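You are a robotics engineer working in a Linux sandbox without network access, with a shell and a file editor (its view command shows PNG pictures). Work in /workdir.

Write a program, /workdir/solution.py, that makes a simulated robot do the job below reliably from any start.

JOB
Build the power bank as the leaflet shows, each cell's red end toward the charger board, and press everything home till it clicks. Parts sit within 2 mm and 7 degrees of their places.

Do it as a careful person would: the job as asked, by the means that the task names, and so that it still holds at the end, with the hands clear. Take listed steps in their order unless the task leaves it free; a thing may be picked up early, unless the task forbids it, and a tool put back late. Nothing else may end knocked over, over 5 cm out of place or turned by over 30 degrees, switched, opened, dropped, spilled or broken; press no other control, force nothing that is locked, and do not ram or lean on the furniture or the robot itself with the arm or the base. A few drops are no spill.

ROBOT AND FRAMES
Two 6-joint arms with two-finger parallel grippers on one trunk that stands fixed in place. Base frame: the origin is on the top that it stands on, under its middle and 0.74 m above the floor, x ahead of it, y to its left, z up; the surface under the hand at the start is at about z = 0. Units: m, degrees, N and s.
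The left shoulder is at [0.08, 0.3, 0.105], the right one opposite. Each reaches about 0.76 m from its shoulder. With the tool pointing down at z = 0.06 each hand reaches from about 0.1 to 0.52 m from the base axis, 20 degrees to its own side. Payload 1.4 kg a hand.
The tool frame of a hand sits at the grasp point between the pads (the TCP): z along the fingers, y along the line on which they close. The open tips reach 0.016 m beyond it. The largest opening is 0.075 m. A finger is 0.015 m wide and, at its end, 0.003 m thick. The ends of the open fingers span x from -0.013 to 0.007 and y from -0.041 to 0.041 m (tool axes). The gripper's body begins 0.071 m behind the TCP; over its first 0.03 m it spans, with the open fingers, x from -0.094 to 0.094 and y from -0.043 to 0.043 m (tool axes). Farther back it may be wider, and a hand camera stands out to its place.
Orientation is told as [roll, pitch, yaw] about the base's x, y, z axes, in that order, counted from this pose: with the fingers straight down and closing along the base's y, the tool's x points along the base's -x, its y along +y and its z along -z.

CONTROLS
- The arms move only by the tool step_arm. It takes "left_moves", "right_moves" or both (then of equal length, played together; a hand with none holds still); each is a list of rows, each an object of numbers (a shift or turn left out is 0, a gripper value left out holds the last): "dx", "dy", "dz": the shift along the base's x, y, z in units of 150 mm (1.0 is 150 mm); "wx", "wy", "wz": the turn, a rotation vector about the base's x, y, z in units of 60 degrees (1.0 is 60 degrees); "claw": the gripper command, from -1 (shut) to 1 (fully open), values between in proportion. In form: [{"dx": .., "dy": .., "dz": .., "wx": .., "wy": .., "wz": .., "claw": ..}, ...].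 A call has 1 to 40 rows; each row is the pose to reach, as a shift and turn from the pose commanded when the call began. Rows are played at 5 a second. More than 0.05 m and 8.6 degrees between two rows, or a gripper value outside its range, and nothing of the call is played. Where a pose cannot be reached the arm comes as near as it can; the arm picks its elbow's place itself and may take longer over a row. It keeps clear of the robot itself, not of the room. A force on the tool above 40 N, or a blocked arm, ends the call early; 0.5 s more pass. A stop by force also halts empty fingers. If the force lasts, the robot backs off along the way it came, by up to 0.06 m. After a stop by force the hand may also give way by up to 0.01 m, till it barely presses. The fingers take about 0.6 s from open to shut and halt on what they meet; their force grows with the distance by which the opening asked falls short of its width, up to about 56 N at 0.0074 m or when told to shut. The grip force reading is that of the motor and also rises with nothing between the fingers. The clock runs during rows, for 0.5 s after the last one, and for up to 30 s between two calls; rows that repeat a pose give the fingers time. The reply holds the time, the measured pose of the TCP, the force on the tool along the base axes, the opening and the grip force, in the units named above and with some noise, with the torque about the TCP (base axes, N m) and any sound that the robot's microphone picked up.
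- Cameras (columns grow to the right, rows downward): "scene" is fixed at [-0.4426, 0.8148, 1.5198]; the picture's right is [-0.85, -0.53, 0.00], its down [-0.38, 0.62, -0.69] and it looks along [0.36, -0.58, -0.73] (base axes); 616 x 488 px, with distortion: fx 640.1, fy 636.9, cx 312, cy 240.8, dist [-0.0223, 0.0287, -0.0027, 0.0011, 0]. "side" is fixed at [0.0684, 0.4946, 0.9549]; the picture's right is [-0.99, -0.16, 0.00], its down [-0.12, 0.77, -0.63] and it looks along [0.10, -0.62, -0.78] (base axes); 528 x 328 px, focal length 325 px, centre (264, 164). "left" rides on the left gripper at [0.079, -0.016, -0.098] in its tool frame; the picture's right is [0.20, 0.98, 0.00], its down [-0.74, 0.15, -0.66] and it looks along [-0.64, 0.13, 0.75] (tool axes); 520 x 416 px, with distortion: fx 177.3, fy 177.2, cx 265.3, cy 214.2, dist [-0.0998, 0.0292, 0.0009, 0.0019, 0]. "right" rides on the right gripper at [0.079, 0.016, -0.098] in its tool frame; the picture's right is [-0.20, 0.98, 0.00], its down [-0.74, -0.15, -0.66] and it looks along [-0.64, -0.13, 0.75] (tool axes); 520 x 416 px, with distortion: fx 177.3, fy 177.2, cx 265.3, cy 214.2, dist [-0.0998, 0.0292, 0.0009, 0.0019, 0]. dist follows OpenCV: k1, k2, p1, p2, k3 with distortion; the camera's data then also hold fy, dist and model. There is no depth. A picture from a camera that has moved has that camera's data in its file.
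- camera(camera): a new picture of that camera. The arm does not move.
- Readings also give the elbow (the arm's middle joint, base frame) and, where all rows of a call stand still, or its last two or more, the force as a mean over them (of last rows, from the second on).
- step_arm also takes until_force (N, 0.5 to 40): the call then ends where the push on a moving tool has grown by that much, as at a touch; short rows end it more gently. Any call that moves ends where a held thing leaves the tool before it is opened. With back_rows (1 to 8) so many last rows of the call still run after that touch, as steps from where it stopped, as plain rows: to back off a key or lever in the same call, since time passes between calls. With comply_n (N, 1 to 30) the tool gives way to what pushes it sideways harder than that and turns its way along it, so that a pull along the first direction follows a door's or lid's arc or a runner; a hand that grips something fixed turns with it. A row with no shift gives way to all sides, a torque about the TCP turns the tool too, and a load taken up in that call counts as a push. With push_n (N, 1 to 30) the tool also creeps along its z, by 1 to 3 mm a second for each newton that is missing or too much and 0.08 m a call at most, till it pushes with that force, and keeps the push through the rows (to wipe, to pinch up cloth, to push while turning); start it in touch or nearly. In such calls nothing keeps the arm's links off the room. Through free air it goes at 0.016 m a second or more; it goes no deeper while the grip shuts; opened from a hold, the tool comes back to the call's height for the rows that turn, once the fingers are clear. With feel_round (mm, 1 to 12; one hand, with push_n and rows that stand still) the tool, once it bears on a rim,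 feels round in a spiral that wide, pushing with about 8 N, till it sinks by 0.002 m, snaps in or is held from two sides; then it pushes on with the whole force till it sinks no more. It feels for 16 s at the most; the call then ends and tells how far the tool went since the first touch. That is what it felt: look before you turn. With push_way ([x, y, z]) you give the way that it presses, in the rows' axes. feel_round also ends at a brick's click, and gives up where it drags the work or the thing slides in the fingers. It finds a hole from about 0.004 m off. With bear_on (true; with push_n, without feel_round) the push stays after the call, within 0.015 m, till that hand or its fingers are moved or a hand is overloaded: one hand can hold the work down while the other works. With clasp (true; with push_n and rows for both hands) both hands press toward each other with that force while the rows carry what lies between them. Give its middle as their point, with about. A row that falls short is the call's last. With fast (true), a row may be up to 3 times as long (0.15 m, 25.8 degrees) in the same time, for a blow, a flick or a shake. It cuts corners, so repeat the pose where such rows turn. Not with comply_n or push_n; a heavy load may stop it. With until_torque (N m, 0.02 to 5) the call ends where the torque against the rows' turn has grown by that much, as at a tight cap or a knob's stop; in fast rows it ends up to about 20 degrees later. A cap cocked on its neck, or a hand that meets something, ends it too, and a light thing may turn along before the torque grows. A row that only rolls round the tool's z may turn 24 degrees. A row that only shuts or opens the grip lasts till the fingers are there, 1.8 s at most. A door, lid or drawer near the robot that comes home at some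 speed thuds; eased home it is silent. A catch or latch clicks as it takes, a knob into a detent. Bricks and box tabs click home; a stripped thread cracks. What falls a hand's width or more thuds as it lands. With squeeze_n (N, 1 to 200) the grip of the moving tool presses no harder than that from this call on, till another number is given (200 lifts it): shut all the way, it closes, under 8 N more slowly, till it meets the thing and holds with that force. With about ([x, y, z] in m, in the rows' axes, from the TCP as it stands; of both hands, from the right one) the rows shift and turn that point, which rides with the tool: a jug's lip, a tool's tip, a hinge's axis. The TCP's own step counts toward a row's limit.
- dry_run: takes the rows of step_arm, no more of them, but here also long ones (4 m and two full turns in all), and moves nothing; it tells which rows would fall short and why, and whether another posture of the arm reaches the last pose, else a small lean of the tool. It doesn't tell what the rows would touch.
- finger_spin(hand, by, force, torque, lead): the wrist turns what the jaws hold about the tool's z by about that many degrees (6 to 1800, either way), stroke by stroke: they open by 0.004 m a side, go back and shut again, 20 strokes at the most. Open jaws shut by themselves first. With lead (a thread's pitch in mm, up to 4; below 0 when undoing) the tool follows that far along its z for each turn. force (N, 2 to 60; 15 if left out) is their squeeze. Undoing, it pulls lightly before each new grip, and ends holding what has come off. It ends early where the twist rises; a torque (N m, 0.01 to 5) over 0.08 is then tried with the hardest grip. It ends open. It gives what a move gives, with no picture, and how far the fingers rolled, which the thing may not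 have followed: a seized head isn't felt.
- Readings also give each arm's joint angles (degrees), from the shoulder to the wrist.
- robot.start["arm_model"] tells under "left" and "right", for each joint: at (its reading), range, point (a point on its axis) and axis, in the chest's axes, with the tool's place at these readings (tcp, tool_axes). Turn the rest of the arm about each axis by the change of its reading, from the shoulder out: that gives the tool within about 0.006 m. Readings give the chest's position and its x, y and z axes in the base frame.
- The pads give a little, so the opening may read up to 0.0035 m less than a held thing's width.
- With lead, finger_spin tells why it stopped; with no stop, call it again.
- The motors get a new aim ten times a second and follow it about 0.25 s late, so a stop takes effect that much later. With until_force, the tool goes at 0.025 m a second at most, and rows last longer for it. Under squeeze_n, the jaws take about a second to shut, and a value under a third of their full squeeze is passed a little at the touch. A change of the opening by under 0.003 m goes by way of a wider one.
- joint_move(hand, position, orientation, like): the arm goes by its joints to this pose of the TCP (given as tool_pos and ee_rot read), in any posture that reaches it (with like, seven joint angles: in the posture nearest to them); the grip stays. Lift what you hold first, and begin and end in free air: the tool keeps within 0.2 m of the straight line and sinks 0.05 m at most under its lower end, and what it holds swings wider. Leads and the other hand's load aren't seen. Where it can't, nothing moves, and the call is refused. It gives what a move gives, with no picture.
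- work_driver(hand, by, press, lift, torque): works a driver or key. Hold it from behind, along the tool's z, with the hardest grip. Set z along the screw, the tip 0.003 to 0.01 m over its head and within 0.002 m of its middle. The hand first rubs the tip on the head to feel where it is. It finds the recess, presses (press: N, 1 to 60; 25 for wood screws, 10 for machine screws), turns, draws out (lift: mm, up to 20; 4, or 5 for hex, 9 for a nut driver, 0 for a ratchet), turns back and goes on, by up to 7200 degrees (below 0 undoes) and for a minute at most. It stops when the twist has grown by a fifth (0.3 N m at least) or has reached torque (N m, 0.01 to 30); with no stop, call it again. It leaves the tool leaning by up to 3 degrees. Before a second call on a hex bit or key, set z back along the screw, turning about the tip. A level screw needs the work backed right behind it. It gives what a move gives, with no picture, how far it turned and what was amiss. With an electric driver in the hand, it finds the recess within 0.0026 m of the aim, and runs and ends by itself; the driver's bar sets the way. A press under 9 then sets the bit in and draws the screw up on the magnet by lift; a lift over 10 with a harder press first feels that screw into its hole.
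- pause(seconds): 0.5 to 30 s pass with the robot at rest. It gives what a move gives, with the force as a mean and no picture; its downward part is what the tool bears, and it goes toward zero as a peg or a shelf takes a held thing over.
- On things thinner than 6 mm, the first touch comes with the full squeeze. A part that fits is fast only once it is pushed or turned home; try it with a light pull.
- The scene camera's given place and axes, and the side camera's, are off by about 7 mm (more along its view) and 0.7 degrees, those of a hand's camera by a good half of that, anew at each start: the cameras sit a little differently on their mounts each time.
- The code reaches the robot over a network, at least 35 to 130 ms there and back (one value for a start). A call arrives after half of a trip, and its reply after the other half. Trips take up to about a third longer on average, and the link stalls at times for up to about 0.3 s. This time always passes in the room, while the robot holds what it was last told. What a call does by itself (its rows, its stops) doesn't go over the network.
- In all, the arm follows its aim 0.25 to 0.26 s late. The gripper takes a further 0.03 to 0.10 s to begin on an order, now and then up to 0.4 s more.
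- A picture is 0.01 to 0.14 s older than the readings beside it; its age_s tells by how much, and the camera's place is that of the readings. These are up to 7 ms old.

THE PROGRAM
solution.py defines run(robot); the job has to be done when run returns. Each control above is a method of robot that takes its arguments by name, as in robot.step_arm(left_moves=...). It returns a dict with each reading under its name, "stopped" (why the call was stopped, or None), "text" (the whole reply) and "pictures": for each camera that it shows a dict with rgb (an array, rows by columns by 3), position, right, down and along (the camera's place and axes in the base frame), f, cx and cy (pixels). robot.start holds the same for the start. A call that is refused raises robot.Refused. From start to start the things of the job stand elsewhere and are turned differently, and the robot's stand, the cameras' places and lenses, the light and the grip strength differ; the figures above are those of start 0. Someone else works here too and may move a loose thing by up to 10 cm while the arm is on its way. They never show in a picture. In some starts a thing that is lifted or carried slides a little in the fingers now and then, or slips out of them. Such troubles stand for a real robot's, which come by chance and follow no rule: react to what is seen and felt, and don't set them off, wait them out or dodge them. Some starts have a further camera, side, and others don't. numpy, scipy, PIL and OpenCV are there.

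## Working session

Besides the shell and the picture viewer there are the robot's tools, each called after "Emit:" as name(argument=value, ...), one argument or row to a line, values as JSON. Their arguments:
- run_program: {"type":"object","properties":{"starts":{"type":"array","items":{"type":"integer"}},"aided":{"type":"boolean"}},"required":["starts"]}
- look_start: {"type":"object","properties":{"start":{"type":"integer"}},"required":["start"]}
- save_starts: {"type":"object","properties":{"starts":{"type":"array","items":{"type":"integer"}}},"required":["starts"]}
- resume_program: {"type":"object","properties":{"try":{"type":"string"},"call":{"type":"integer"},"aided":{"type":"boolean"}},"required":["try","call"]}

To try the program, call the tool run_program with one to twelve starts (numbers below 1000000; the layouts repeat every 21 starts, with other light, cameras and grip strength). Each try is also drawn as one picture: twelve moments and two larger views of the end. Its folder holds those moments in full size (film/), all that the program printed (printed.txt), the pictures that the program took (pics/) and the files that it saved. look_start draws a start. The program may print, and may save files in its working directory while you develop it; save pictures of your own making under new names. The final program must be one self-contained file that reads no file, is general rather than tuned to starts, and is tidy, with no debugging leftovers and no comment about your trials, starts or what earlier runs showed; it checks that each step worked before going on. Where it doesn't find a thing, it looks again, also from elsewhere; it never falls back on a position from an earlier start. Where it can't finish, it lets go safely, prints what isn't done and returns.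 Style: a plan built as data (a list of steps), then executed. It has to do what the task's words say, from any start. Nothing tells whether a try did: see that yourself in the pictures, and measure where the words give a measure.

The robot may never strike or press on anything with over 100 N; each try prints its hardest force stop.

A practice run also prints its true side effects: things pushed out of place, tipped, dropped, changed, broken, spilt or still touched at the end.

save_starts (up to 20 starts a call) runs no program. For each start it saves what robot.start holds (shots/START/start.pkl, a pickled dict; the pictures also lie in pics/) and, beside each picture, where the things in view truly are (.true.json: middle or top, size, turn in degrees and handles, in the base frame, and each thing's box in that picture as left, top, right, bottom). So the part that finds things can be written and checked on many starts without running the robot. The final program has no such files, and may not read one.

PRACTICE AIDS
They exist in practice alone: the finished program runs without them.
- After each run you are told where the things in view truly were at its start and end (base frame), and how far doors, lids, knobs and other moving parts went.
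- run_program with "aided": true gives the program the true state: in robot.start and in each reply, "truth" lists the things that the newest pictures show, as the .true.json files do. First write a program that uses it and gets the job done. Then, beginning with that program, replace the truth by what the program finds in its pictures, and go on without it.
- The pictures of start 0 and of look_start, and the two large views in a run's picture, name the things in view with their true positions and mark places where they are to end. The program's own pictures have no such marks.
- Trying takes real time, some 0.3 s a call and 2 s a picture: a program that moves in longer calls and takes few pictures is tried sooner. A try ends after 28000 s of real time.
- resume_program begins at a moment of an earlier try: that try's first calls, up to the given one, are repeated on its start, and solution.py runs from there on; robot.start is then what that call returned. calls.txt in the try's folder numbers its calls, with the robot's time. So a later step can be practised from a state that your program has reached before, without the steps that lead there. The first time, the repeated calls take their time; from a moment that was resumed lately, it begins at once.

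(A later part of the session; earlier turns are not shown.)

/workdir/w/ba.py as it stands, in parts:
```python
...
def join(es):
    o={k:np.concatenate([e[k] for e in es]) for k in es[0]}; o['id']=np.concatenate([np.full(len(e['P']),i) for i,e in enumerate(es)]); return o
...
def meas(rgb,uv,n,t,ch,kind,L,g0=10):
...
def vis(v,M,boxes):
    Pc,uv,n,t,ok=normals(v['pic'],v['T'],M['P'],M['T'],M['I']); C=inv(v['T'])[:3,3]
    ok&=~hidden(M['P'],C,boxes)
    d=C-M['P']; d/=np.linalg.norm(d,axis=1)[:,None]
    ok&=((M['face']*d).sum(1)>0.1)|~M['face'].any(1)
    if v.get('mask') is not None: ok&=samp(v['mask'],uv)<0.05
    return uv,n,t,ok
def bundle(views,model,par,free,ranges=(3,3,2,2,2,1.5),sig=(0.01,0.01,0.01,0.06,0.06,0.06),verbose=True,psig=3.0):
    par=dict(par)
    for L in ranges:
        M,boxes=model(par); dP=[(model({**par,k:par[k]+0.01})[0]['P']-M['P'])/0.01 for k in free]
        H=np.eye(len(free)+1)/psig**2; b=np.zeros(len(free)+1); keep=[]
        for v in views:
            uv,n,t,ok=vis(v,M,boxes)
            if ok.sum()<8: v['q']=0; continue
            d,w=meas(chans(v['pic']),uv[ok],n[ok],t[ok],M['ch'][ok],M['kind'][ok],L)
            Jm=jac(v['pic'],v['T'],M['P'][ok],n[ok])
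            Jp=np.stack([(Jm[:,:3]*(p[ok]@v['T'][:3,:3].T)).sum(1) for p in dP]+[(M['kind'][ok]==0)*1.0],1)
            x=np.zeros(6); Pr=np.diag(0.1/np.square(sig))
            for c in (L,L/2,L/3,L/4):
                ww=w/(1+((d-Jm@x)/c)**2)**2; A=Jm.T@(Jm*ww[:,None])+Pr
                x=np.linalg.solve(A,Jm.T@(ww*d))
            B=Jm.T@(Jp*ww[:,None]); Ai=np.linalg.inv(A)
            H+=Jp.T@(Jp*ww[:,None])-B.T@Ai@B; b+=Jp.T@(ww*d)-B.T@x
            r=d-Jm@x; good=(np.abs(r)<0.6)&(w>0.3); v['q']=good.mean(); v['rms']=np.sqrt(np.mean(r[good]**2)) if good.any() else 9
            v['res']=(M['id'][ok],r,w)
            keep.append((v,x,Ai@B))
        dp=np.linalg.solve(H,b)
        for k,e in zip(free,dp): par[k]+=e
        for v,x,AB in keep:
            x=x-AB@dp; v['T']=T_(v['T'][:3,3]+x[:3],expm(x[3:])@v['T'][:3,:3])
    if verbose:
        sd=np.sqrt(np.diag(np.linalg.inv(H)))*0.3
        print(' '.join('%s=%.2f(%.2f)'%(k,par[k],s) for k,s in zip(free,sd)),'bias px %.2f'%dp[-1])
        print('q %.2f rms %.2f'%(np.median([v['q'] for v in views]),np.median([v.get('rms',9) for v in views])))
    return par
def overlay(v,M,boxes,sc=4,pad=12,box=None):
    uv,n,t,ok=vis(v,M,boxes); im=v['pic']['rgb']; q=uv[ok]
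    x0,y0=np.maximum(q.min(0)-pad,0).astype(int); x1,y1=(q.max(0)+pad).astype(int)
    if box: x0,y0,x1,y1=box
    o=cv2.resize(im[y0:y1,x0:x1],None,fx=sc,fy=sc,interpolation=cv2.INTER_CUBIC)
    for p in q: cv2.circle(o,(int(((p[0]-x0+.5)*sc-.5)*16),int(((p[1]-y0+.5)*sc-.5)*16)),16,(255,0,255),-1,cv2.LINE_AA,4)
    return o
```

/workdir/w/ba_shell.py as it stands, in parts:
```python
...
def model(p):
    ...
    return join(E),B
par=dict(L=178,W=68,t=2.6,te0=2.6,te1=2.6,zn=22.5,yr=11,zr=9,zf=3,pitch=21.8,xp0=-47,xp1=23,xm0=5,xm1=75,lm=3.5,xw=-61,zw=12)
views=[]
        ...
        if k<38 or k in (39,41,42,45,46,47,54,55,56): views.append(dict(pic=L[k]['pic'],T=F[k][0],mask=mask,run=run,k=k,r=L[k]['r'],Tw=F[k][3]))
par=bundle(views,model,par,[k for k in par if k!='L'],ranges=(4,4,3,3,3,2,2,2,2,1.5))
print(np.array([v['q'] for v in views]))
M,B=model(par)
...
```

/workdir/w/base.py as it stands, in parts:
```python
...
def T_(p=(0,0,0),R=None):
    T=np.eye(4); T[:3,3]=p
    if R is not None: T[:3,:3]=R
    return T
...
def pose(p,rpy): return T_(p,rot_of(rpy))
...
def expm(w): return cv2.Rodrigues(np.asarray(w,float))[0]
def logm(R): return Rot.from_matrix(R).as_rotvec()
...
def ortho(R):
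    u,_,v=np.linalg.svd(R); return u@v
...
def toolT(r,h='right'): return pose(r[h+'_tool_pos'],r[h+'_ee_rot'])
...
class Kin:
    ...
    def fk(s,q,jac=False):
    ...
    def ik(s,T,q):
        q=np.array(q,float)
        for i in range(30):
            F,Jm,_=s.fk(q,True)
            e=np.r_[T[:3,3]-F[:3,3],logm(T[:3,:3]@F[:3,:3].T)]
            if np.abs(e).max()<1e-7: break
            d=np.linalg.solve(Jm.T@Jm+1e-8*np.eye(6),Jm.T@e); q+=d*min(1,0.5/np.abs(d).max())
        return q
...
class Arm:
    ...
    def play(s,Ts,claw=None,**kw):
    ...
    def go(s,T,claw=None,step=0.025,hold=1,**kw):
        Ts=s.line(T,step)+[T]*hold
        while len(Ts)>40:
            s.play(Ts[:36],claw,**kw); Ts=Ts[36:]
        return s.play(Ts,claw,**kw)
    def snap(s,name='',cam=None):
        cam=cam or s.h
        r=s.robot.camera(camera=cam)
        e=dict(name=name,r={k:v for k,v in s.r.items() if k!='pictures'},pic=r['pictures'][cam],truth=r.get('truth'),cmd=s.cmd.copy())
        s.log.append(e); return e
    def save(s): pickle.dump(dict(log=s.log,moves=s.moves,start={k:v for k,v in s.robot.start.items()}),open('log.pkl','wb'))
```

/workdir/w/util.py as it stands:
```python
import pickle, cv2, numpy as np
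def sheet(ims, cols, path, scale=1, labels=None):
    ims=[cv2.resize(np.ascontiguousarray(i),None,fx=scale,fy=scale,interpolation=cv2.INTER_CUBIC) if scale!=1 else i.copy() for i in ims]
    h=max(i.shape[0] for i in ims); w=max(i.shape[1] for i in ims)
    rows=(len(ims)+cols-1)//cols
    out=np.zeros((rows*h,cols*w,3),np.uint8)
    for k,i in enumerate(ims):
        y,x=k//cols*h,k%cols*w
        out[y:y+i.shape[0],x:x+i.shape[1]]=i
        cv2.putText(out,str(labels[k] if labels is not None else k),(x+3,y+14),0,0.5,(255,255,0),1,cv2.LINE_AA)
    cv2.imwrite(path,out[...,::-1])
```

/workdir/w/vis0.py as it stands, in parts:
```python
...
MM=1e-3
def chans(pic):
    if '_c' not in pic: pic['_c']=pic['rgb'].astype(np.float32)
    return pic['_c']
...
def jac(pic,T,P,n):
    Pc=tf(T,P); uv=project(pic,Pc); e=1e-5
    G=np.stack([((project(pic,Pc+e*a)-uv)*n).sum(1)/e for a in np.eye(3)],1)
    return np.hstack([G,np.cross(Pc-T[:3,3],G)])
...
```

View /workdir/w/a.png

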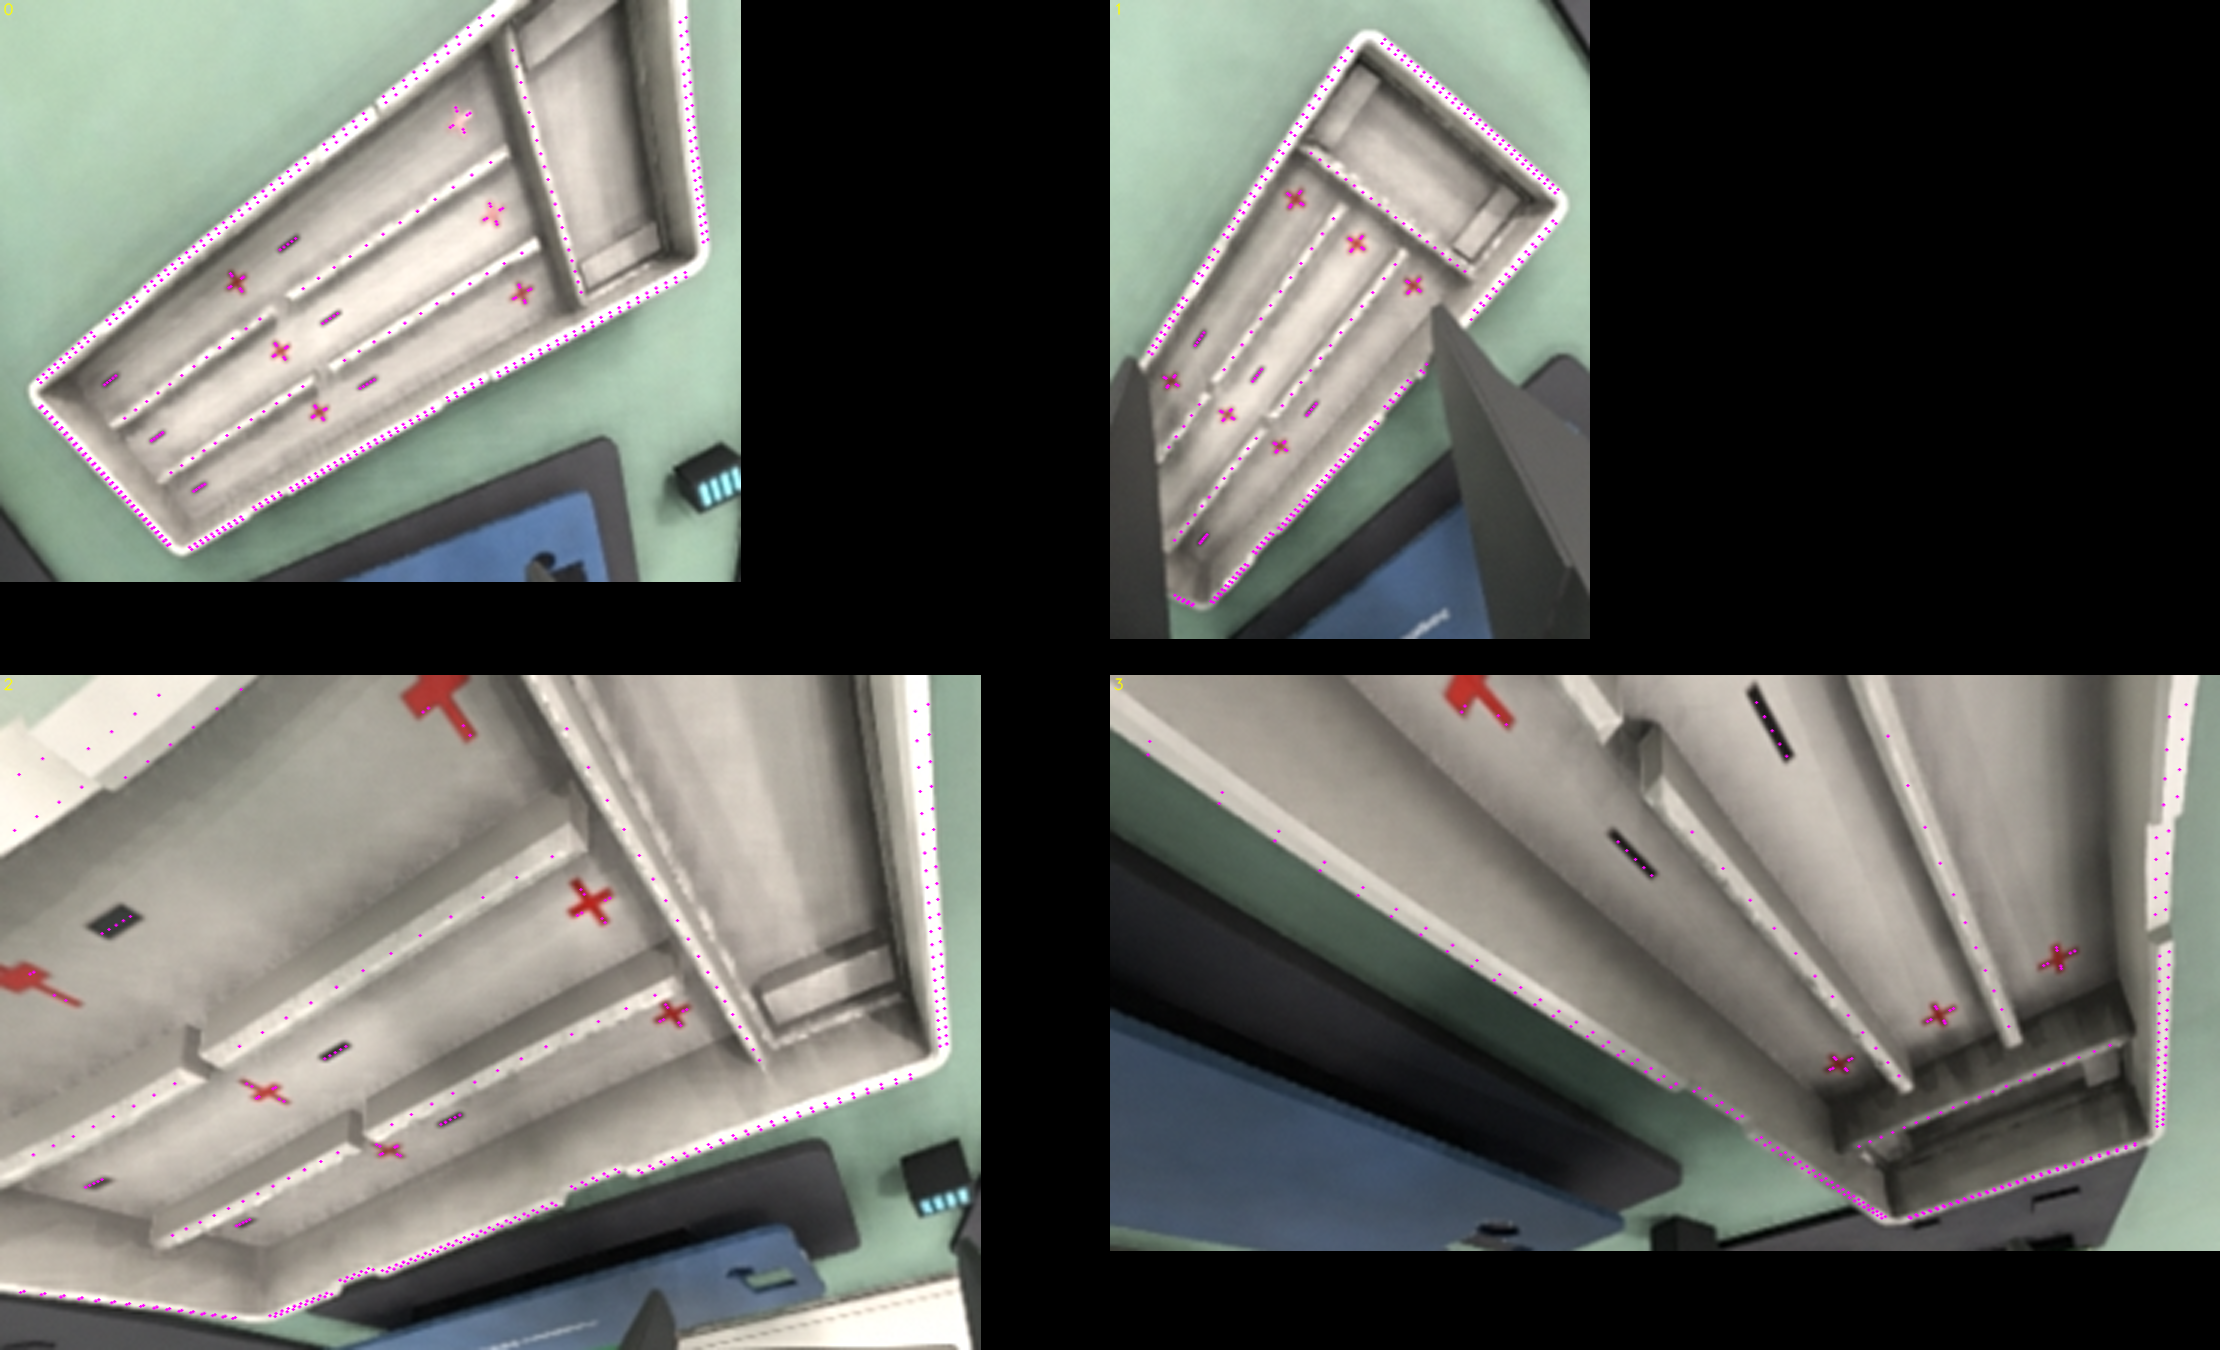

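```bash
cd /workdir; python3 - <<'EOF'
s=open('w/ba.py').read()
a=s.index('def bundle'); b=s.index('def overlay')
s=s[:a]+'''def bundle(views,model,par,free,ranges=(3,3,2,2,2,1.5),sig=(0.01,0.01,0.01,0.06,0.06,0.06),verbose=True,psig=3.0,bsig=0.3,intr=False):
    par=dict(par)
    for L in ranges:
        M,boxes=model(par); dP=[(model({**par,k:par[k]+0.01})[0]['P']-M['P'])/0.01 for k in free]
        m=len(free)+(4 if intr else 0)
        H=np.eye(m)/psig**2; b=np.zeros(m); keep=[]
        for v in views:
            uv,n,t,ok=vis(v,M,boxes)
            if ok.sum()<8: v['q']=0; continue
            d,w=meas(chans(v['pic']),uv[ok],n[ok],t[ok],M['ch'][ok],M['kind'][ok],L)
            Jm=np.c_[jac(v['pic'],v['T'],M['P'][ok],n[ok]),(M['kind'][ok]==0)*1.0]
            cols=[(Jm[:,:3]*(p[ok]@v['T'][:3,:3].T)).sum(1) for p in dP]
            if intr:
                pc=v['pic']; e=uv[ok]-[pc['cx'],pc['cy']]; en=(e*n[ok]).sum(1)
                cols+=[en/pc['f'],n[ok][:,0],n[ok][:,1],en*(e**2).sum(1)/pc['f']**2*0.01]
            Jp=np.stack(cols,1) if cols else np.zeros((len(d),0))
            x=np.zeros(7); x[6]=v.get('bias',0); Pr=np.diag(0.1/np.square(tuple(v.get('sig',sig))+(bsig,)))
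            for c in (L,L/2,L/3,L/4):
                ww=w/(1+((d-Jm@x)/c)**2)**2; A=Jm.T@(Jm*ww[:,None])+Pr
                x=np.linalg.solve(A,Jm.T@(ww*d))
            B=Jm.T@(Jp*ww[:,None]); Ai=np.linalg.inv(A); v['bias']=x[6]
            H+=Jp.T@(Jp*ww[:,None])-B.T@Ai@B; b+=Jp.T@(ww*d)-B.T@x
            r=d-Jm@x; good=(np.abs(r)<0.6)&(w>0.3); v['q']=good.mean(); v['rms']=np.sqrt(np.mean(r[good]**2)) if good.any() else 9
            v['res']=(M['id'][ok],r,w)
            keep.append((v,x,Ai@B))
        dp=np.linalg.solve(H,b) if m else np.zeros(0)
        for k,e in zip(free,dp): par[k]+=e
        for v,x,AB in keep:
            if not intr: x=x-AB@dp
            v['T']=T_(v['T'][:3,3]+x[:3],expm(x[3:6])@v['T'][:3,:3])
    if verbose:
        sd=np.sqrt(np.diag(np.linalg.inv(H)))*0.3 if m else []
        print(' '.join('%s=%.2f(%.2f)'%(k,par[k],s) for k,s in zip(free,sd)),dp[len(free):],sd[len(free):])
        print('q %.2f rms %.2f bias %.2f'%tuple(np.median([v.get(k,9) for v in views]) for k in ('q','rms','bias')))
    return par
'''+s[b:]
open('w/ba.py','w').write(s)
s=open('w/ba_shell.py').read()
s=s.replace("t=2.6,te0=2.6,te1=2.6,zn=22.5,yr=11,zr=9,zf=3,pitch=21.8","t=2,te0=2,te1=2,zn=22,yr=11,zr=10.8,zf=3.8,pitch=22").replace("xw=-61,zw=12","xw=-59.4,zw=15.9")
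s=s.replace("[k for k in par if k!='L']","[k for k in par if k not in('L','t','te0','te1')]").replace("print(np.array([v['q'] for v in views]))","""for run in ('006_start12','006_start13','006_start5'): bundle([v for v in views if v['run']==run and v['q']>0.6],model,par,[],ranges=(1.5,),intr=True)""").replace("sheet(","#sheet(")
open('w/ba_shell.py','w').write(s)
EOF
python3 w/ba_shell.py
cat > w/kcal.py <<'EOF'
import sys; sys.path.insert(0,'/workdir/w')
from ba import *
from scipy.optimize import least_squares
V,par=pickle.load(open('w/shell_views.pkl','rb'))
for run in ('006_start12','006_start13','006_start5'):
    D=pickle.load(open(f'runs/{run}/log.pkl','rb')); K=Kin(D['start'])
    vs=[v for v in V if v['run']==run and v['q']>0.6]
    for v in vs:
        v['q']=K.ik(toolT(v['r']),np.radians(np.array(v['r']['right_joint angles'])[J]))
    mount=np.mean([inv(toolT(v['r']))@v['cam'] for v in vs],0); mount[:3,:3]=ortho(mount[:3,:3])
    for v in vs: v['q']=K.ik(v['cam']@inv(mount),v['q'])
    def res(x,show=False):
        S=T_(vs[0]['Tw'][:3,3]+np.r_[x[12:14],0]*MM,expm([0,0,np.radians(x[14])])@vs[0]['Tw'][:3,:3])
        Mo=mount@T_(x[6:9]*MM,expm(np.radians(x[9:12]))); R=[]
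        for v in vs:
            F=K.fk(v['q']+np.radians(x[:6])); G=S@inv(v['T'])@inv(Mo)
            R.append(np.r_[(G[:3,3]-F[:3,3])/MM,np.degrees(logm(G[:3,:3]@F[:3,:3].T))])
            if show: v['dq']=np.degrees(K.ik(G,v['q'])-v['q'])
        R=np.array(R)
        if show: return R
        return np.r_[(R*[1,1,1,3,3,3]).ravel(),x[:6]/5,x[6:9]/3,x[9:12]/0.4,x[12:15]/0.3]
    x=least_squares(res,np.zeros(15),loss='soft_l1').x
    R=res(x,True); print(run,len(vs),'dq',x[:6],'mount',x[6:12],'shell',x[12:],'\n rms',R.std(0),R.mean(0))
    dq=np.array([v['dq'] for v in vs]); print(' dq sd',dq.std(0))
    if run=='006_start13':
        for v in vs[:24]: print(np.degrees(v['q']).round(0),v['dq'])
EOF
python3 w/kcal.py
```

```text
W=67.88(0.01) zn=22.16(0.02) yr=11.03(0.01) zr=10.68(0.03) zf=3.88(0.02) pitch=22.11(0.01) xp0=-47.01(0.01) xp1=23.23(0.01) xm0=4.99(0.01) xm1=75.25(0.02) lm=2.94(0.01) xw=-59.50(0.01) zw=15.82(0.02) [] []
q 0.93 rms 0.19 bias -0.61
 [-0.12 -0.1  -0.21 -0.04] [0.08 0.06 0.12 0.04]
q 0.93 rms 0.19 bias -0.60
 [-0.28 -0.25 -0.43 -0.04] [0.14 0.07 0.16 0.04]
q 0.93 rms 0.20 bias -0.63
 [-0.29 -0.37 -0.54 -0.04] [0.16 0.07 0.16 0.04]
q 0.92 rms 0.19 bias -0.59
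006_start12 40 dq [-1.32 -0.73  1.21 -2.15 -2.16  0.81] mount [-2.01 -2.12  1.33  0.14  0.17  0.35] shell [ 4.3   0.16 -0.78] 
 rms [6.98 5.54 8.28 0.8  1.3  0.38] [ 1.71 -1.12 -2.46 -0.24  0.26 -0.06]
 dq sd [1.29 2.77 1.42 1.44 1.37 1.07]
006_start13 31 dq [ 0.03 -1.35  2.63 -3.17  0.14 -0.91] mount [ 2.59  4.07 -2.71  0.16  0.51  0.19] shell [ 1.31 -0.03 -0.04] 
 rms [0.58 0.7  0.88 0.17 0.21 0.23] [-0.14  0.04 -0.02  0.01 -0.01  0.01]
 dq sd [0.2  0.22 0.3  0.32 0.18 0.23]
[ -8.   7. 111.  61.  90.  -8.] [ 0.18 -1.68  2.9  -3.3   0.19 -0.78]
[-36.   7. 113.  73.  78.  46.] [ 0.03 -1.21  2.57 -3.27  0.17 -1.27]
[-23.   3. 108.  56.  92.  12.] [-0.4  -1.35  2.6  -3.02 -0.08 -1.01]
[-7. 13. 98. 70. 92.  1.] [-0.17 -1.85  3.16 -3.45  0.02 -0.85]
[  5.   9. 107.  66.  78. -34.] [ 0.2  -1.44  2.69 -3.16  0.46 -0.45]
[  1.   4. 107.  77.  81. -74.] [ 0.13 -1.54  2.63 -3.23  0.04 -0.96]
[  3.  17. 106.  73.  89. -38.] [ 0.01 -1.68  3.09 -3.79  0.21 -0.77]
[ -0.   5. 105.  58.  81.  -4.] [ 0.21 -1.46  2.54 -2.88 -0.01 -0.82]
[-21.   6. 113.  60.  83.  18.] [ 0.14 -1.55  2.82 -3.35  0.07 -1.03]
[-24.  -8. 126.  61.  76.  62.] [ 0.51 -1.07  2.01 -2.66  0.34 -0.65]
[-12.  13. 111.  69.  85.  21.] [-0.02 -0.88  2.4  -3.18  0.11 -0.97]
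[ -1.  17. 106.  68.  96.  -7.] [-0.09 -1.21  2.66 -3.39  0.1  -0.78]
[  7.  17. 105.  74.  98. -24.] [-0.03 -1.1   2.51 -3.26  0.24 -0.68]
[  1.   0. 111.  77.  75. -84.] [ 0.25 -1.45  2.44 -3.09  0.29 -0.85]
[ -1.  -0. 109.  63.  90. -47.] [ 0.08 -1.46  2.44 -2.76 -0.01 -0.94]
[-14.   4. 111.  54.  92. -12.] [-0.08 -1.46  2.65 -3.12 -0.11 -1.06]
[-23.   2. 111.  54.  97.  21.] [-0.28 -1.28  2.58 -3.15 -0.45 -1.34]
[-23.   1. 118.  68.  83.  53.] [ 0.43 -1.11  2.28 -2.98  0.46 -0.81]
[-23.   7. 105.  68.  97.  16.] [-0.17 -1.12  2.45 -2.87 -0.05 -1.18]
[-20.  10. 103.  57.  81. -14.] [-0.13 -1.08  2.39 -2.81  0.29 -0.73]
[  2.  10. 109.  60.  90. -41.] [-0.13 -1.27  2.51 -3.08  0.05 -0.8 ]
[ 10.  -4. 114.  66.  90. -68.] [-0.06 -1.31  2.23 -2.74  0.2  -0.77]
[ 10.  11. 105.  61.  87. -26.] [ 0.2  -1.15  2.39 -2.91  0.36 -0.6 ]
[-17.  18.  99.  77.  85. -19.] [ 0.04 -1.24  2.8  -3.43  0.15 -1.2 ]
006_start5 30 dq [-0.44  0.39  0.75  0.55 -0.72  0.59] mount [-0.08  4.8   2.83  0.04 -0.18 -0.12] shell [-7.68 -0.05  0.22] 
 rms [0.84 1.09 0.55 0.36 0.28 0.21] [ 0.19  0.07 -0.07  0.02 -0.01  0.  ]
 dq sd [0.3  0.24 0.22 0.23 0.31 0.32]
```

```bash
cd /workdir
python3 -c "
import sys; sys.path.insert(0,'w')
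from util import *
D=pickle.load(open('runs/006_start12/log.pkl','rb')); L=D['log']
print([l['r']['right_width'] for l in L[:6]])
g=lambda i:(255*(i/255.)**0.55).astype(np.uint8)
ims=[cv2.resize(g(L[k]['pic']['rgb'][170:350,140:420]),None,fx=3.4,fy=3.4,interpolation=cv2.INTER_CUBIC) for k in (0,2,3,4)]
for im in ims:
  for x in range(140,420,20): im[::8,int((x-140+.5)*3.4)]=(255,0,0); cv2.putText(im,str(x),(int((x-140)*3.4),610),0,0.4,(255,255,0),1)
  for y in range(180,350,20): im[int((y-170+.5)*3.4),::8]=(255,0,0); cv2.putText(im,str(y),(0,int((y-170)*3.4)),0,0.4,(255,255,0),1)
sheet(ims,2,'w/a.png')
"
```

```text
[0.0753, 0.0562, 0.038, 0.0193, 0.0, 0.0746]
```

View /workdir/w/a.png

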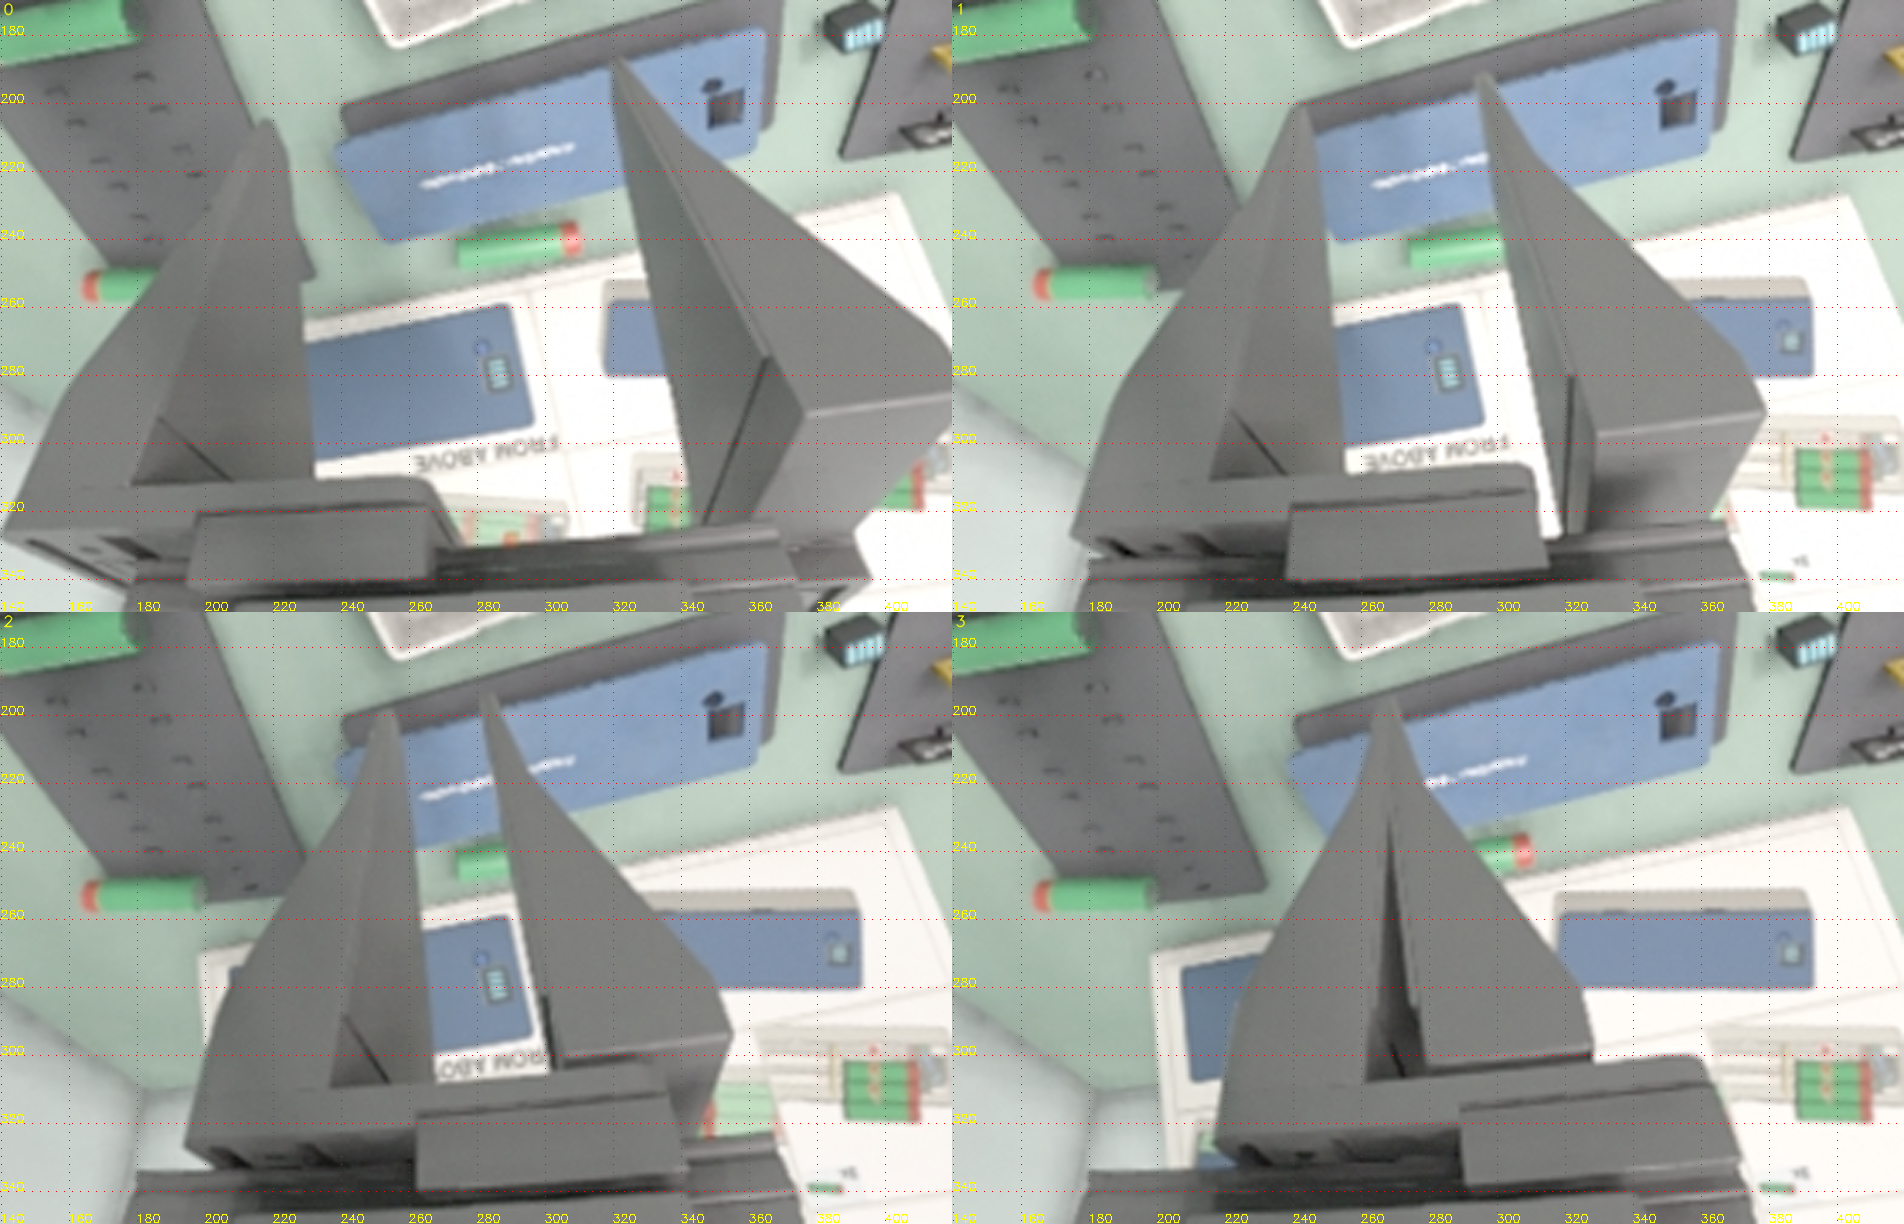

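```bash
cd /workdir; cat >> w/base.py <<'EOF'
def polar(r,az,z,pitch=0,rel=0):
    a=np.radians(az); return pose([0.06+r*np.cos(a),-0.3+r*np.sin(a),z],[0,pitch,az+rel])
def seed(T,h='right'):
    az=np.degrees(np.arctan2(T[1,3]+(0.3 if h=='right' else -0.3),T[0,3]-0.06)); yaw=np.degrees(np.arctan2(-T[1,0],-T[0,0]))
    rel=(yaw-az+180)%360-180; s=1 if h=='right' else -1
    return np.radians([s*az,15,95,60,90,-s*rel])
def joint_go(a,T,claw=None,hold=2,q1=None):
    q0=a.kin.ik(a.cmd,np.radians(np.array(a.r[a.h+'_joint angles'])[J])); q1=a.kin.ik(T,seed(T,a.h) if q1 is None else q1)
    if (q1<a.kin.lim[:,0]).any() or (q1>a.kin.lim[:,1]).any(): print('LIMIT',np.degrees(q1).round()); return None
    n=1
    while True:
        Ts=[a.kin.fk(q0+(q1-q0)*i/n) for i in range(n+1)]
        if all(np.linalg.norm(A[:3,3]-B[:3,3])<0.035 and np.linalg.norm(logm(A[:3,:3]@B[:3,:3].T))<0.13 for A,B in zip(Ts,Ts[1:])): break
        n+=1
    Ts=Ts[1:]+[T]*hold
    while len(Ts)>20: a.play(Ts[:16],claw); Ts=Ts[16:]
    return a.play(Ts,claw)
EOF
cat > solution.py <<'EOF'
import sys; sys.path.insert(0,'/workdir/w')
from base import *
def run(robot):
    a=Arm(robot); b=Arm(robot,'left'); b.log=a.log
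    try:
        joint_go(a,polar(0.33,-45,0.22,-45))
        for c in (1,0.6,0.2,-0.2,-0.6,-0.85,-1,1):
            a.go(a.cmd,claw=c,hold=5); a.snap('finger')
        for r,az,z,p in [(0.22,-88,0.15,0),(0.22,-45,0.15,0),(0.22,0,0.15,0),(0.22,40,0.15,0),(0.22,80,0.15,0),(0.38,55,0.17,-5),(0.42,28,0.17,-10),(0.42,0,0.17,-10),(0.42,-28,0.17,-10),(0.38,-52,0.17,-12)]:
            joint_go(a,polar(r,az,z,p)); a.snap('survey')
        if abs(robot.start['pictures']['scene']['position'][0]+0.1691)<0.02:
            joint_go(a,pose([0.36,-0.04,0.2],[0,-15,0]),claw=-0.2)
            Rr=a.cmd[:3,:3]
            R=np.array([[0,0,1.],[-1,0,0],[0,-1,0]]).T
            for dy,dz in ((0.11,0.0),(0.08,0.0)):
                c=a.cmd[:3,3]+[0,dy,dz]; T=T_(c-R@np.array([0.079,-0.016,-0.098]),R)
                b.r=a.r; joint_go(b,T,q1=np.radians([0,20,100,0,30,0]),claw=1); b.snap('side'); a.r=b.r
            for yw in (30,60,90):
                joint_go(a,pose([0.36,-0.04,0.2],[0,-15,yw])); b.r=a.r; b.snap('side')
    finally:
        a.save()
EOF
python3 -c "
import sys; sys.path.insert(0,'w')
from base import *
st=pickle.load(open('shots/1/start.pkl','rb')); K=Kin(st); KL=Kin(st,'left')
for T in [polar(0.33,-45,0.22,-45)]+[polar(*x) for x in [(0.22,-88,0.15,0),(0.38,55,0.17,-5),(0.42,28,0.17,-10)]]+[pose([0.36,-0.04,0.2],[0,-15,y]) for y in (0,90)]:
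    q=K.ik(T,seed(T)); print(np.degrees(q).round(), K.fk(q,True)[2][4].round(3))
R=np.array([[0,0,1.],[-1,0,0],[0,-1,0]]).T; print(np.linalg.det(R))
T=T_(np.array([0.36,0.07,0.2])-R@np.array([0.079,-0.016,-0.098]),R)
for s in ([0,20,100,0,30,0],[0,20,100,0,150,0]):
  q=KL.ik(T,np.radians(s)); print(np.degrees(q).round(),KL.fk(q,True)[2].round(3))
"
```

```text
[-45. -16. 106.  46.  90.  -0.] [ 0.252 -0.492  0.397]
[-88.  -2. 100.  81.  90.   0.] [ 0.071 -0.603  0.316]
[55. 34. 49. 92. 90. -0.] [0.317 0.068 0.343]
[28. 42. 36. 93. 90. -0.] [ 0.478 -0.078  0.348]
[ 41.  31.  46.  92. 100.  40.] [ 0.389 -0.015  0.38 ]
[ 41.  32.  44.  94.  79. -48.] [ 0.389 -0.015  0.379]
1.0
[ 30.  36. 140. -86.  30. 180.] [[0.06  0.3   0.064]
 [0.077 0.29  0.105]
 [0.213 0.213 0.317]
 [0.28  0.175 0.077]
 [0.344 0.138 0.117]
 [0.344 0.103 0.077]]
[ 30.  36. 140. -86.  30. 180.] [[0.06  0.3   0.064]
 [0.077 0.29  0.105]
 [0.213 0.213 0.317]
 [0.28  0.175 0.077]
 [0.344 0.138 0.117]
 [0.344 0.103 0.077]]
```

```bash
cd /workdir; python3 - <<'EOF'
s=open('solution.py').read()
s=s.replace("(0.38,55,0.17,-5),(0.42,28,0.17,-10),(0.42,0,0.17,-10),(0.42,-28,0.17,-10),(0.38,-52,0.17,-12)","(0.38,55,0.16,-12),(0.42,28,0.16,-15),(0.42,0,0.16,-15),(0.42,-28,0.16,-15),(0.38,-52,0.16,-15)")
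s=s.replace("0.36,-0.04,0.2],[0,-15","0.34,-0.04,0.16],[0,-15").replace("R=np.array([[0,0,1.],[-1,0,0],[0,-1,0]]).T","R=np.array([[1.,0,0],[0,0,1],[0,-1,0]]).T").replace("[0,20,100,0,30,0]),claw=1","[30,20,100,-60,30,90]),claw=-0.9")
s=s.replace("((0.11,0.0),(0.08,0.0))","((0.13,0.0),(0.09,0.0))").replace("+[0,dy,dz]","+[0.03,dy,dz]")
open('solution.py','w').write(s)
import sys; sys.path.insert(0,'w')
from base import *
st=pickle.load(open('shots/1/start.pkl','rb')); K=Kin(st); KL=Kin(st,'left')
for T in [polar(*x) for x in [(0.38,55,0.16,-12),(0.42,28,0.16,-15)]]+[pose([0.34,-0.04,0.16],[0,-15,y]) for y in (0,90)]:
    q=K.ik(T,seed(T)); print(np.degrees(q).round())
R=np.array([[1.,0,0],[0,0,1],[0,-1,0]]).T; print(np.linalg.det(R))
T=T_(np.array([0.37,0.05,0.16])-R@np.array([0.079,-0.016,-0.098]),R)
q=KL.ik(T,np.radians([30,20,100,-60,30,90])); print(np.degrees(q).round(),KL.fk(q,True)[2].round(3))
q0=KL.q0; print([KL.fk(q0+(q-q0)*u)[:3,3].round(2) for u in np.linspace(0,1,6)])
EOF
```

```text
[55. 24. 66. 78. 90. -0.]
[28. 32. 55. 78. 90. -0.]
[ 43.  23.  68.  78. 100.  42.]
[ 43.  23.  68.  79.  79. -46.]
1.0
[ 44.   1. 153. -64.  44. -90.] [[0.06  0.3   0.064]
 [0.074 0.286 0.105]
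 [0.077 0.283 0.369]
 [0.194 0.17  0.176]
 [0.247 0.118 0.216]
 [0.247 0.083 0.176]]
[array([0.4 , 0.3 , 0.12]), array([0.45, 0.22, 0.08]), array([0.47, 0.14, 0.07]), array([0.46, 0.05, 0.08]), array([ 0.39, -0.02,  0.12]), array([ 0.29, -0.05,  0.18])]
```

```bash
cd /workdir; python3 - <<'EOF'
s=open('solution.py').read()
a=s.index("            joint_go(a,pose([0.34,-0.04,0.16],[0,-15,0]),claw"); b=s.index("    finally")
s=s[:a]+'''            R=np.array([[1.,0,0],[0,0,1],[0,-1,0]]).T
            T=T_(np.array([0.37,0.05,0.16])-R@np.array([0.079,-0.016,-0.098]),R)
            qw=np.radians([10,-10,110,0,70,-30]); b.r=a.r; joint_go(b,b.kin.fk(qw),q1=qw,claw=-0.9)
            joint_go(b,T,q1=np.radians([44,1,153,-64,44,-90])); a.r=b.r
            joint_go(a,pose([0.36,-0.14,0.17],[0,-15,0]),claw=-0.2)
            for y,yw,c in ((-0.06,0,-0.2),(-0.04,0,-0.2),(-0.04,0,-1),(-0.04,30,-0.2),(-0.04,60,-0.2),(-0.04,90,-0.2),(-0.04,90,-1),(-0.04,-20,-0.2)):
                a.go(pose([0.36,y,0.16],[0,-15,yw]),claw=c,hold=4); b.r=a.r; b.snap('side')
'''+s[b:]
open('solution.py','w').write(s)
EOF
```

```text
(no output)
```

Emit:
run_program(
  starts=[1,7,9,11],
  aided=true,
)

```text
start 1: the program ran to its end; ended at 74 s after 56 calls; force stops 0; side effects: none; picture: runs/007_start1/film.png
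truly, at the start (base frame, m): white bank shell middle [0.216, -0.326, 0.012], turned -2.0 degrees; red contact strip middle [0.348, -0.13, 0.014], turned 0.0 degrees; yellow contact strip middle [0.394, -0.13, 0.014], turned 0.0 degrees; black contact strip middle [0.44, -0.13, 0.014], turned 0.0 degrees; charger board middle [0.262, -0.105, 0.018], turned -90.0 degrees; level display middle [0.323, -0.06, 0.008], turned -97.0 degrees; blue button cap middle [0.125, -0.176, 0.008], turned 156.0 degrees; round green cell middle [0.093, -0.445, 0.009], turned 35.0 degrees; round green cell middle [0.334, -0.675, 0.009], turned 170.0 degrees; round green cell middle [0.19, -0.415, 0.009], turned -48.0 degrees; round green cell middle [0.396, -0.519, 0.014], turned 27.0 degrees; round green cell middle [0.459, -0.478, 0.014], turned 165.0 degrees; round green cell middle [0.493, -0.558, 0.009], turned -94.0 degrees; orange cell strap middle [0.313, -0.614, 0.013], turned -92.0 degrees; orange cell strap middle [0.413, -0.618, 0.013], turned -92.0 degrees; blue bank lid middle [0.405, -0.315, 0.019], turned -98.0 degrees
truly, at the end (base frame, m): white bank shell middle [0.216, -0.326, 0.012], turned -2.0 degrees; red contact strip middle [0.348, -0.13, 0.014], turned 0.0 degrees; yellow contact strip middle [0.394, -0.13, 0.014], turned 0.0 degrees; black contact strip middle [0.44, -0.13, 0.014], turned 0.0 degrees; charger board middle [0.262, -0.105, 0.018], turned -90.0 degrees; level display middle [0.323, -0.06, 0.008], turned -97.0 degrees; blue button cap middle [0.125, -0.176, 0.008], turned 156.0 degrees; round green cell middle [0.093, -0.445, 0.009], turned 35.0 degrees; round green cell middle [0.334, -0.675, 0.009], turned 170.0 degrees; round green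 cell middle [0.19, -0.415, 0.009], turned -48.0 degrees; round green cell middle [0.396, -0.519, 0.014], turned 27.0 degrees; round green cell middle [0.459, -0.478, 0.014], turned 165.0 degrees; round green cell middle [0.493, -0.558, 0.009], turned -94.0 degrees; orange cell strap middle [0.313, -0.614, 0.013], turned -92.0 degrees; orange cell strap middle [0.413, -0.618, 0.013], turned -92.0 degrees; blue bank lid middle [0.405, -0.315, 0.019], turned -98.0 degrees

start 7: the program ran to its end; ended at 41 s after 37 calls; force stops 0; side effects: none; picture: runs/007_start7/film.png
truly, at the start (base frame, m): white bank shell middle [0.248, -0.208, 0.012], turned 88.0 degrees; red contact strip middle [0.385, -0.02, 0.014], turned 8.0 degrees; yellow contact strip middle [0.43, -0.013, 0.014], turned 8.0 degrees; black contact strip middle [0.476, -0.007, 0.014], turned 8.0 degrees; charger board middle [0.296, -0.007, 0.018], turned -82.0 degrees; level display middle [0.087, -0.16, 0.008], turned -175.0 degrees; blue button cap middle [0.417, -0.348, 0.004], turned -4.0 degrees; round green cell middle [0.133, -0.229, 0.009], turned 94.0 degrees; round green cell middle [0.151, -0.39, 0.009], turned -132.0 degrees; round green cell middle [0.133, -0.478, 0.009], turned -15.0 degrees; round green cell middle [0.274, -0.323, 0.009], turned -38.0 degrees; round green cell middle [0.497, -0.189, 0.009], turned 91.0 degrees; round green cell middle [0.505, -0.422, 0.009], turned 122.0 degrees; orange cell strap middle [0.313, -0.562, 0.013], turned -81.0 degrees; orange cell strap middle [0.412, -0.547, 0.013], turned -81.0 degrees; blue bank lid middle [0.397, -0.222, 0.019], turned -91.0 degrees
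truly, at the end (base frame, m): white bank shell middle [0.248, -0.208, 0.012], turned 88.0 degrees; red contact strip middle [0.385, -0.02, 0.014], turned 8.0 degrees; yellow contact strip middle [0.43, -0.013, 0.014], turned 8.0 degrees; black contact strip middle [0.476, -0.007, 0.014], turned 8.0 degrees; charger board middle [0.296, -0.007, 0.018], turned -82.0 degrees; level display middle [0.087, -0.16, 0.008], turned -175.0 degrees; blue button cap middle [0.417, -0.348, 0.004], turned -4.0 degrees; round green cell middle [0.133, -0.229, 0.009], turned 94.0 degrees; round green cell middle [0.151, -0.39, 0.009], turned -132.0 degrees; round green cell middle [0.133, -0.478, 0.009], turned -15.0 degrees; round green cell middle [0.274, -0.323, 0.009], turned -38.0 degrees; round green cell middle [0.497, -0.189, 0.009], turned 91.0 degrees; round green cell middle [0.505, -0.422, 0.009], turned 122.0 degrees; orange cell strap middle [0.313, -0.562, 0.013], turned -81.0 degrees; orange cell strap middle [0.412, -0.547, 0.013], turned -81.0 degrees; blue bank lid middle [0.397, -0.222, 0.019], turned -91.0 degrees
   ! ['the right forearm leant on something, up to 23 N', 'stopped in row 8 (right hand): the arm was blocked; the commanded pose is now the measured one']
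   ! ['the right forearm leant on something, up to 27 N']

start 9: the program ran to its end; ended at 44 s after 37 calls; force stops 0; side effects: none; picture: runs/007_start9/film.png
truly, at the start (base frame, m): white bank shell middle [0.242, -0.303, 0.012], turned -4.0 degrees; red contact strip middle [0.348, -0.13, 0.014], turned 0.0 degrees; yellow contact strip middle [0.394, -0.13, 0.014], turned 0.0 degrees; black contact strip middle [0.44, -0.13, 0.014], turned 0.0 degrees; charger board middle [0.262, -0.105, 0.018], turned -90.0 degrees; level display middle [0.125, -0.333, 0.008], turned -65.0 degrees; blue button cap middle [0.35, -0.056, 0.008], turned 86.0 degrees; round green cell middle [0.412, -0.689, 0.009], turned -64.0 degrees; round green cell middle [0.248, -0.232, 0.009], turned -12.0 degrees; round green cell middle [0.117, -0.453, 0.009], turned 20.0 degrees; round green cell middle [0.272, -0.385, 0.009], turned 23.0 degrees; round green cell middle [0.241, -0.418, 0.009], turned -158.0 degrees; round green cell middle [0.322, -0.692, 0.009], turned -158.0 degrees; orange cell strap middle [0.309, -0.612, 0.013], turned -87.0 degrees; orange cell strap middle [0.408, -0.606, 0.013], turned -87.0 degrees; blue bank lid middle [0.413, -0.348, 0.019], turned -89.0 degrees
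truly, at the end (base frame, m): white bank shell middle [0.242, -0.303, 0.012], turned -4.0 degrees; red contact strip middle [0.348, -0.13, 0.014], turned 0.0 degrees; yellow contact strip middle [0.394, -0.13, 0.014], turned 0.0 degrees; black contact strip middle [0.44, -0.13, 0.014], turned 0.0 degrees; charger board middle [0.262, -0.105, 0.018], turned -90.0 degrees; level display middle [0.125, -0.333, 0.008], turned -65.0 degrees; blue button cap middle [0.35, -0.056, 0.008], turned 86.0 degrees; round green cell middle [0.412, -0.689, 0.009], turned -64.0 degrees; round green cell middle [0.248, -0.232, 0.009], turned -12.0 degrees; round green cell middle [0.117, -0.453, 0.009], turned 20.0 degrees; round green cell middle [0.272, -0.385, 0.009], turned 23.0 degrees; round green cell middle [0.241, -0.418, 0.009], turned -158.0 degrees; round green cell middle [0.322, -0.692, 0.009], turned -158.0 degrees; orange cell strap middle [0.309, -0.612, 0.013], turned -87.0 degrees; orange cell strap middle [0.408, -0.606, 0.013], turned -87.0 degrees; blue bank lid middle [0.413, -0.348, 0.019], turned -89.0 degrees

start 11: the program ran to its end; ended at 43 s after 37 calls; force stops 0; side effects: none; picture: runs/007_start11/film.png
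truly, at the start (base frame, m): white bank shell middle [0.239, -0.223, 0.012], turned -63.0 degrees; red contact strip middle [0.319, -0.026, 0.014], turned 1.0 degrees; yellow contact strip middle [0.365, -0.026, 0.014], turned 1.0 degrees; black contact strip middle [0.411, -0.025, 0.014], turned 1.0 degrees; charger board middle [0.232, -0.003, 0.018], turned -89.0 degrees; level display middle [0.493, -0.225, 0.008], turned -41.0 degrees; round green cell middle [0.346, -0.595, 0.009], turned -136.0 degrees; round green cell middle [0.424, -0.377, 0.014], turned 9.0 degrees; round green cell middle [0.139, -0.559, 0.009], turned 40.0 degrees; round green cell middle [0.337, -0.275, 0.009], turned -86.0 degrees; round green cell middle [0.423, -0.433, 0.014], turned 128.0 degrees; round green cell middle [0.444, -0.543, 0.009], turned -77.0 degrees; orange cell strap middle [0.251, -0.522, 0.013], turned -85.0 degrees; orange cell strap middle [0.35, -0.513, 0.013], turned -85.0 degrees; blue bank lid middle [0.405, -0.23, 0.019], turned -90.0 degrees; teal back cover middle [0.42, 0.34, 0.018], turned -90.0 degrees
truly, at the end (base frame, m): white bank shell middle [0.239, -0.223, 0.012], turned -63.0 degrees; red contact strip middle [0.319, -0.026, 0.014], turned 1.0 degrees; yellow contact strip middle [0.365, -0.026, 0.014], turned 1.0 degrees; black contact strip middle [0.411, -0.025, 0.014], turned 1.0 degrees; charger board middle [0.232, -0.003, 0.018], turned -89.0 degrees; level display middle [0.493, -0.225, 0.008], turned -41.0 degrees; round green cell middle [0.346, -0.595, 0.009], turned -136.0 degrees; round green cell middle [0.424, -0.377, 0.014], turned 9.0 degrees; round green cell middle [0.139, -0.559, 0.009], turned 40.0 degrees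; round green cell middle [0.337, -0.275, 0.009], turned -86.0 degrees; round green cell middle [0.423, -0.433, 0.014], turned 128.0 degrees; round green cell middle [0.444, -0.543, 0.009], turned -77.0 degrees; orange cell strap middle [0.251, -0.522, 0.013], turned -85.0 degrees; orange cell strap middle [0.35, -0.513, 0.013], turned -85.0 degrees; blue bank lid middle [0.405, -0.23, 0.019], turned -90.0 degrees; teal back cover middle [0.42, 0.34, 0.018], turned -90.0 degrees
   ! ['the right forearm leant on something, up to 6 N']
   ! ['the right forearm leant on something, up to 12 N']
```

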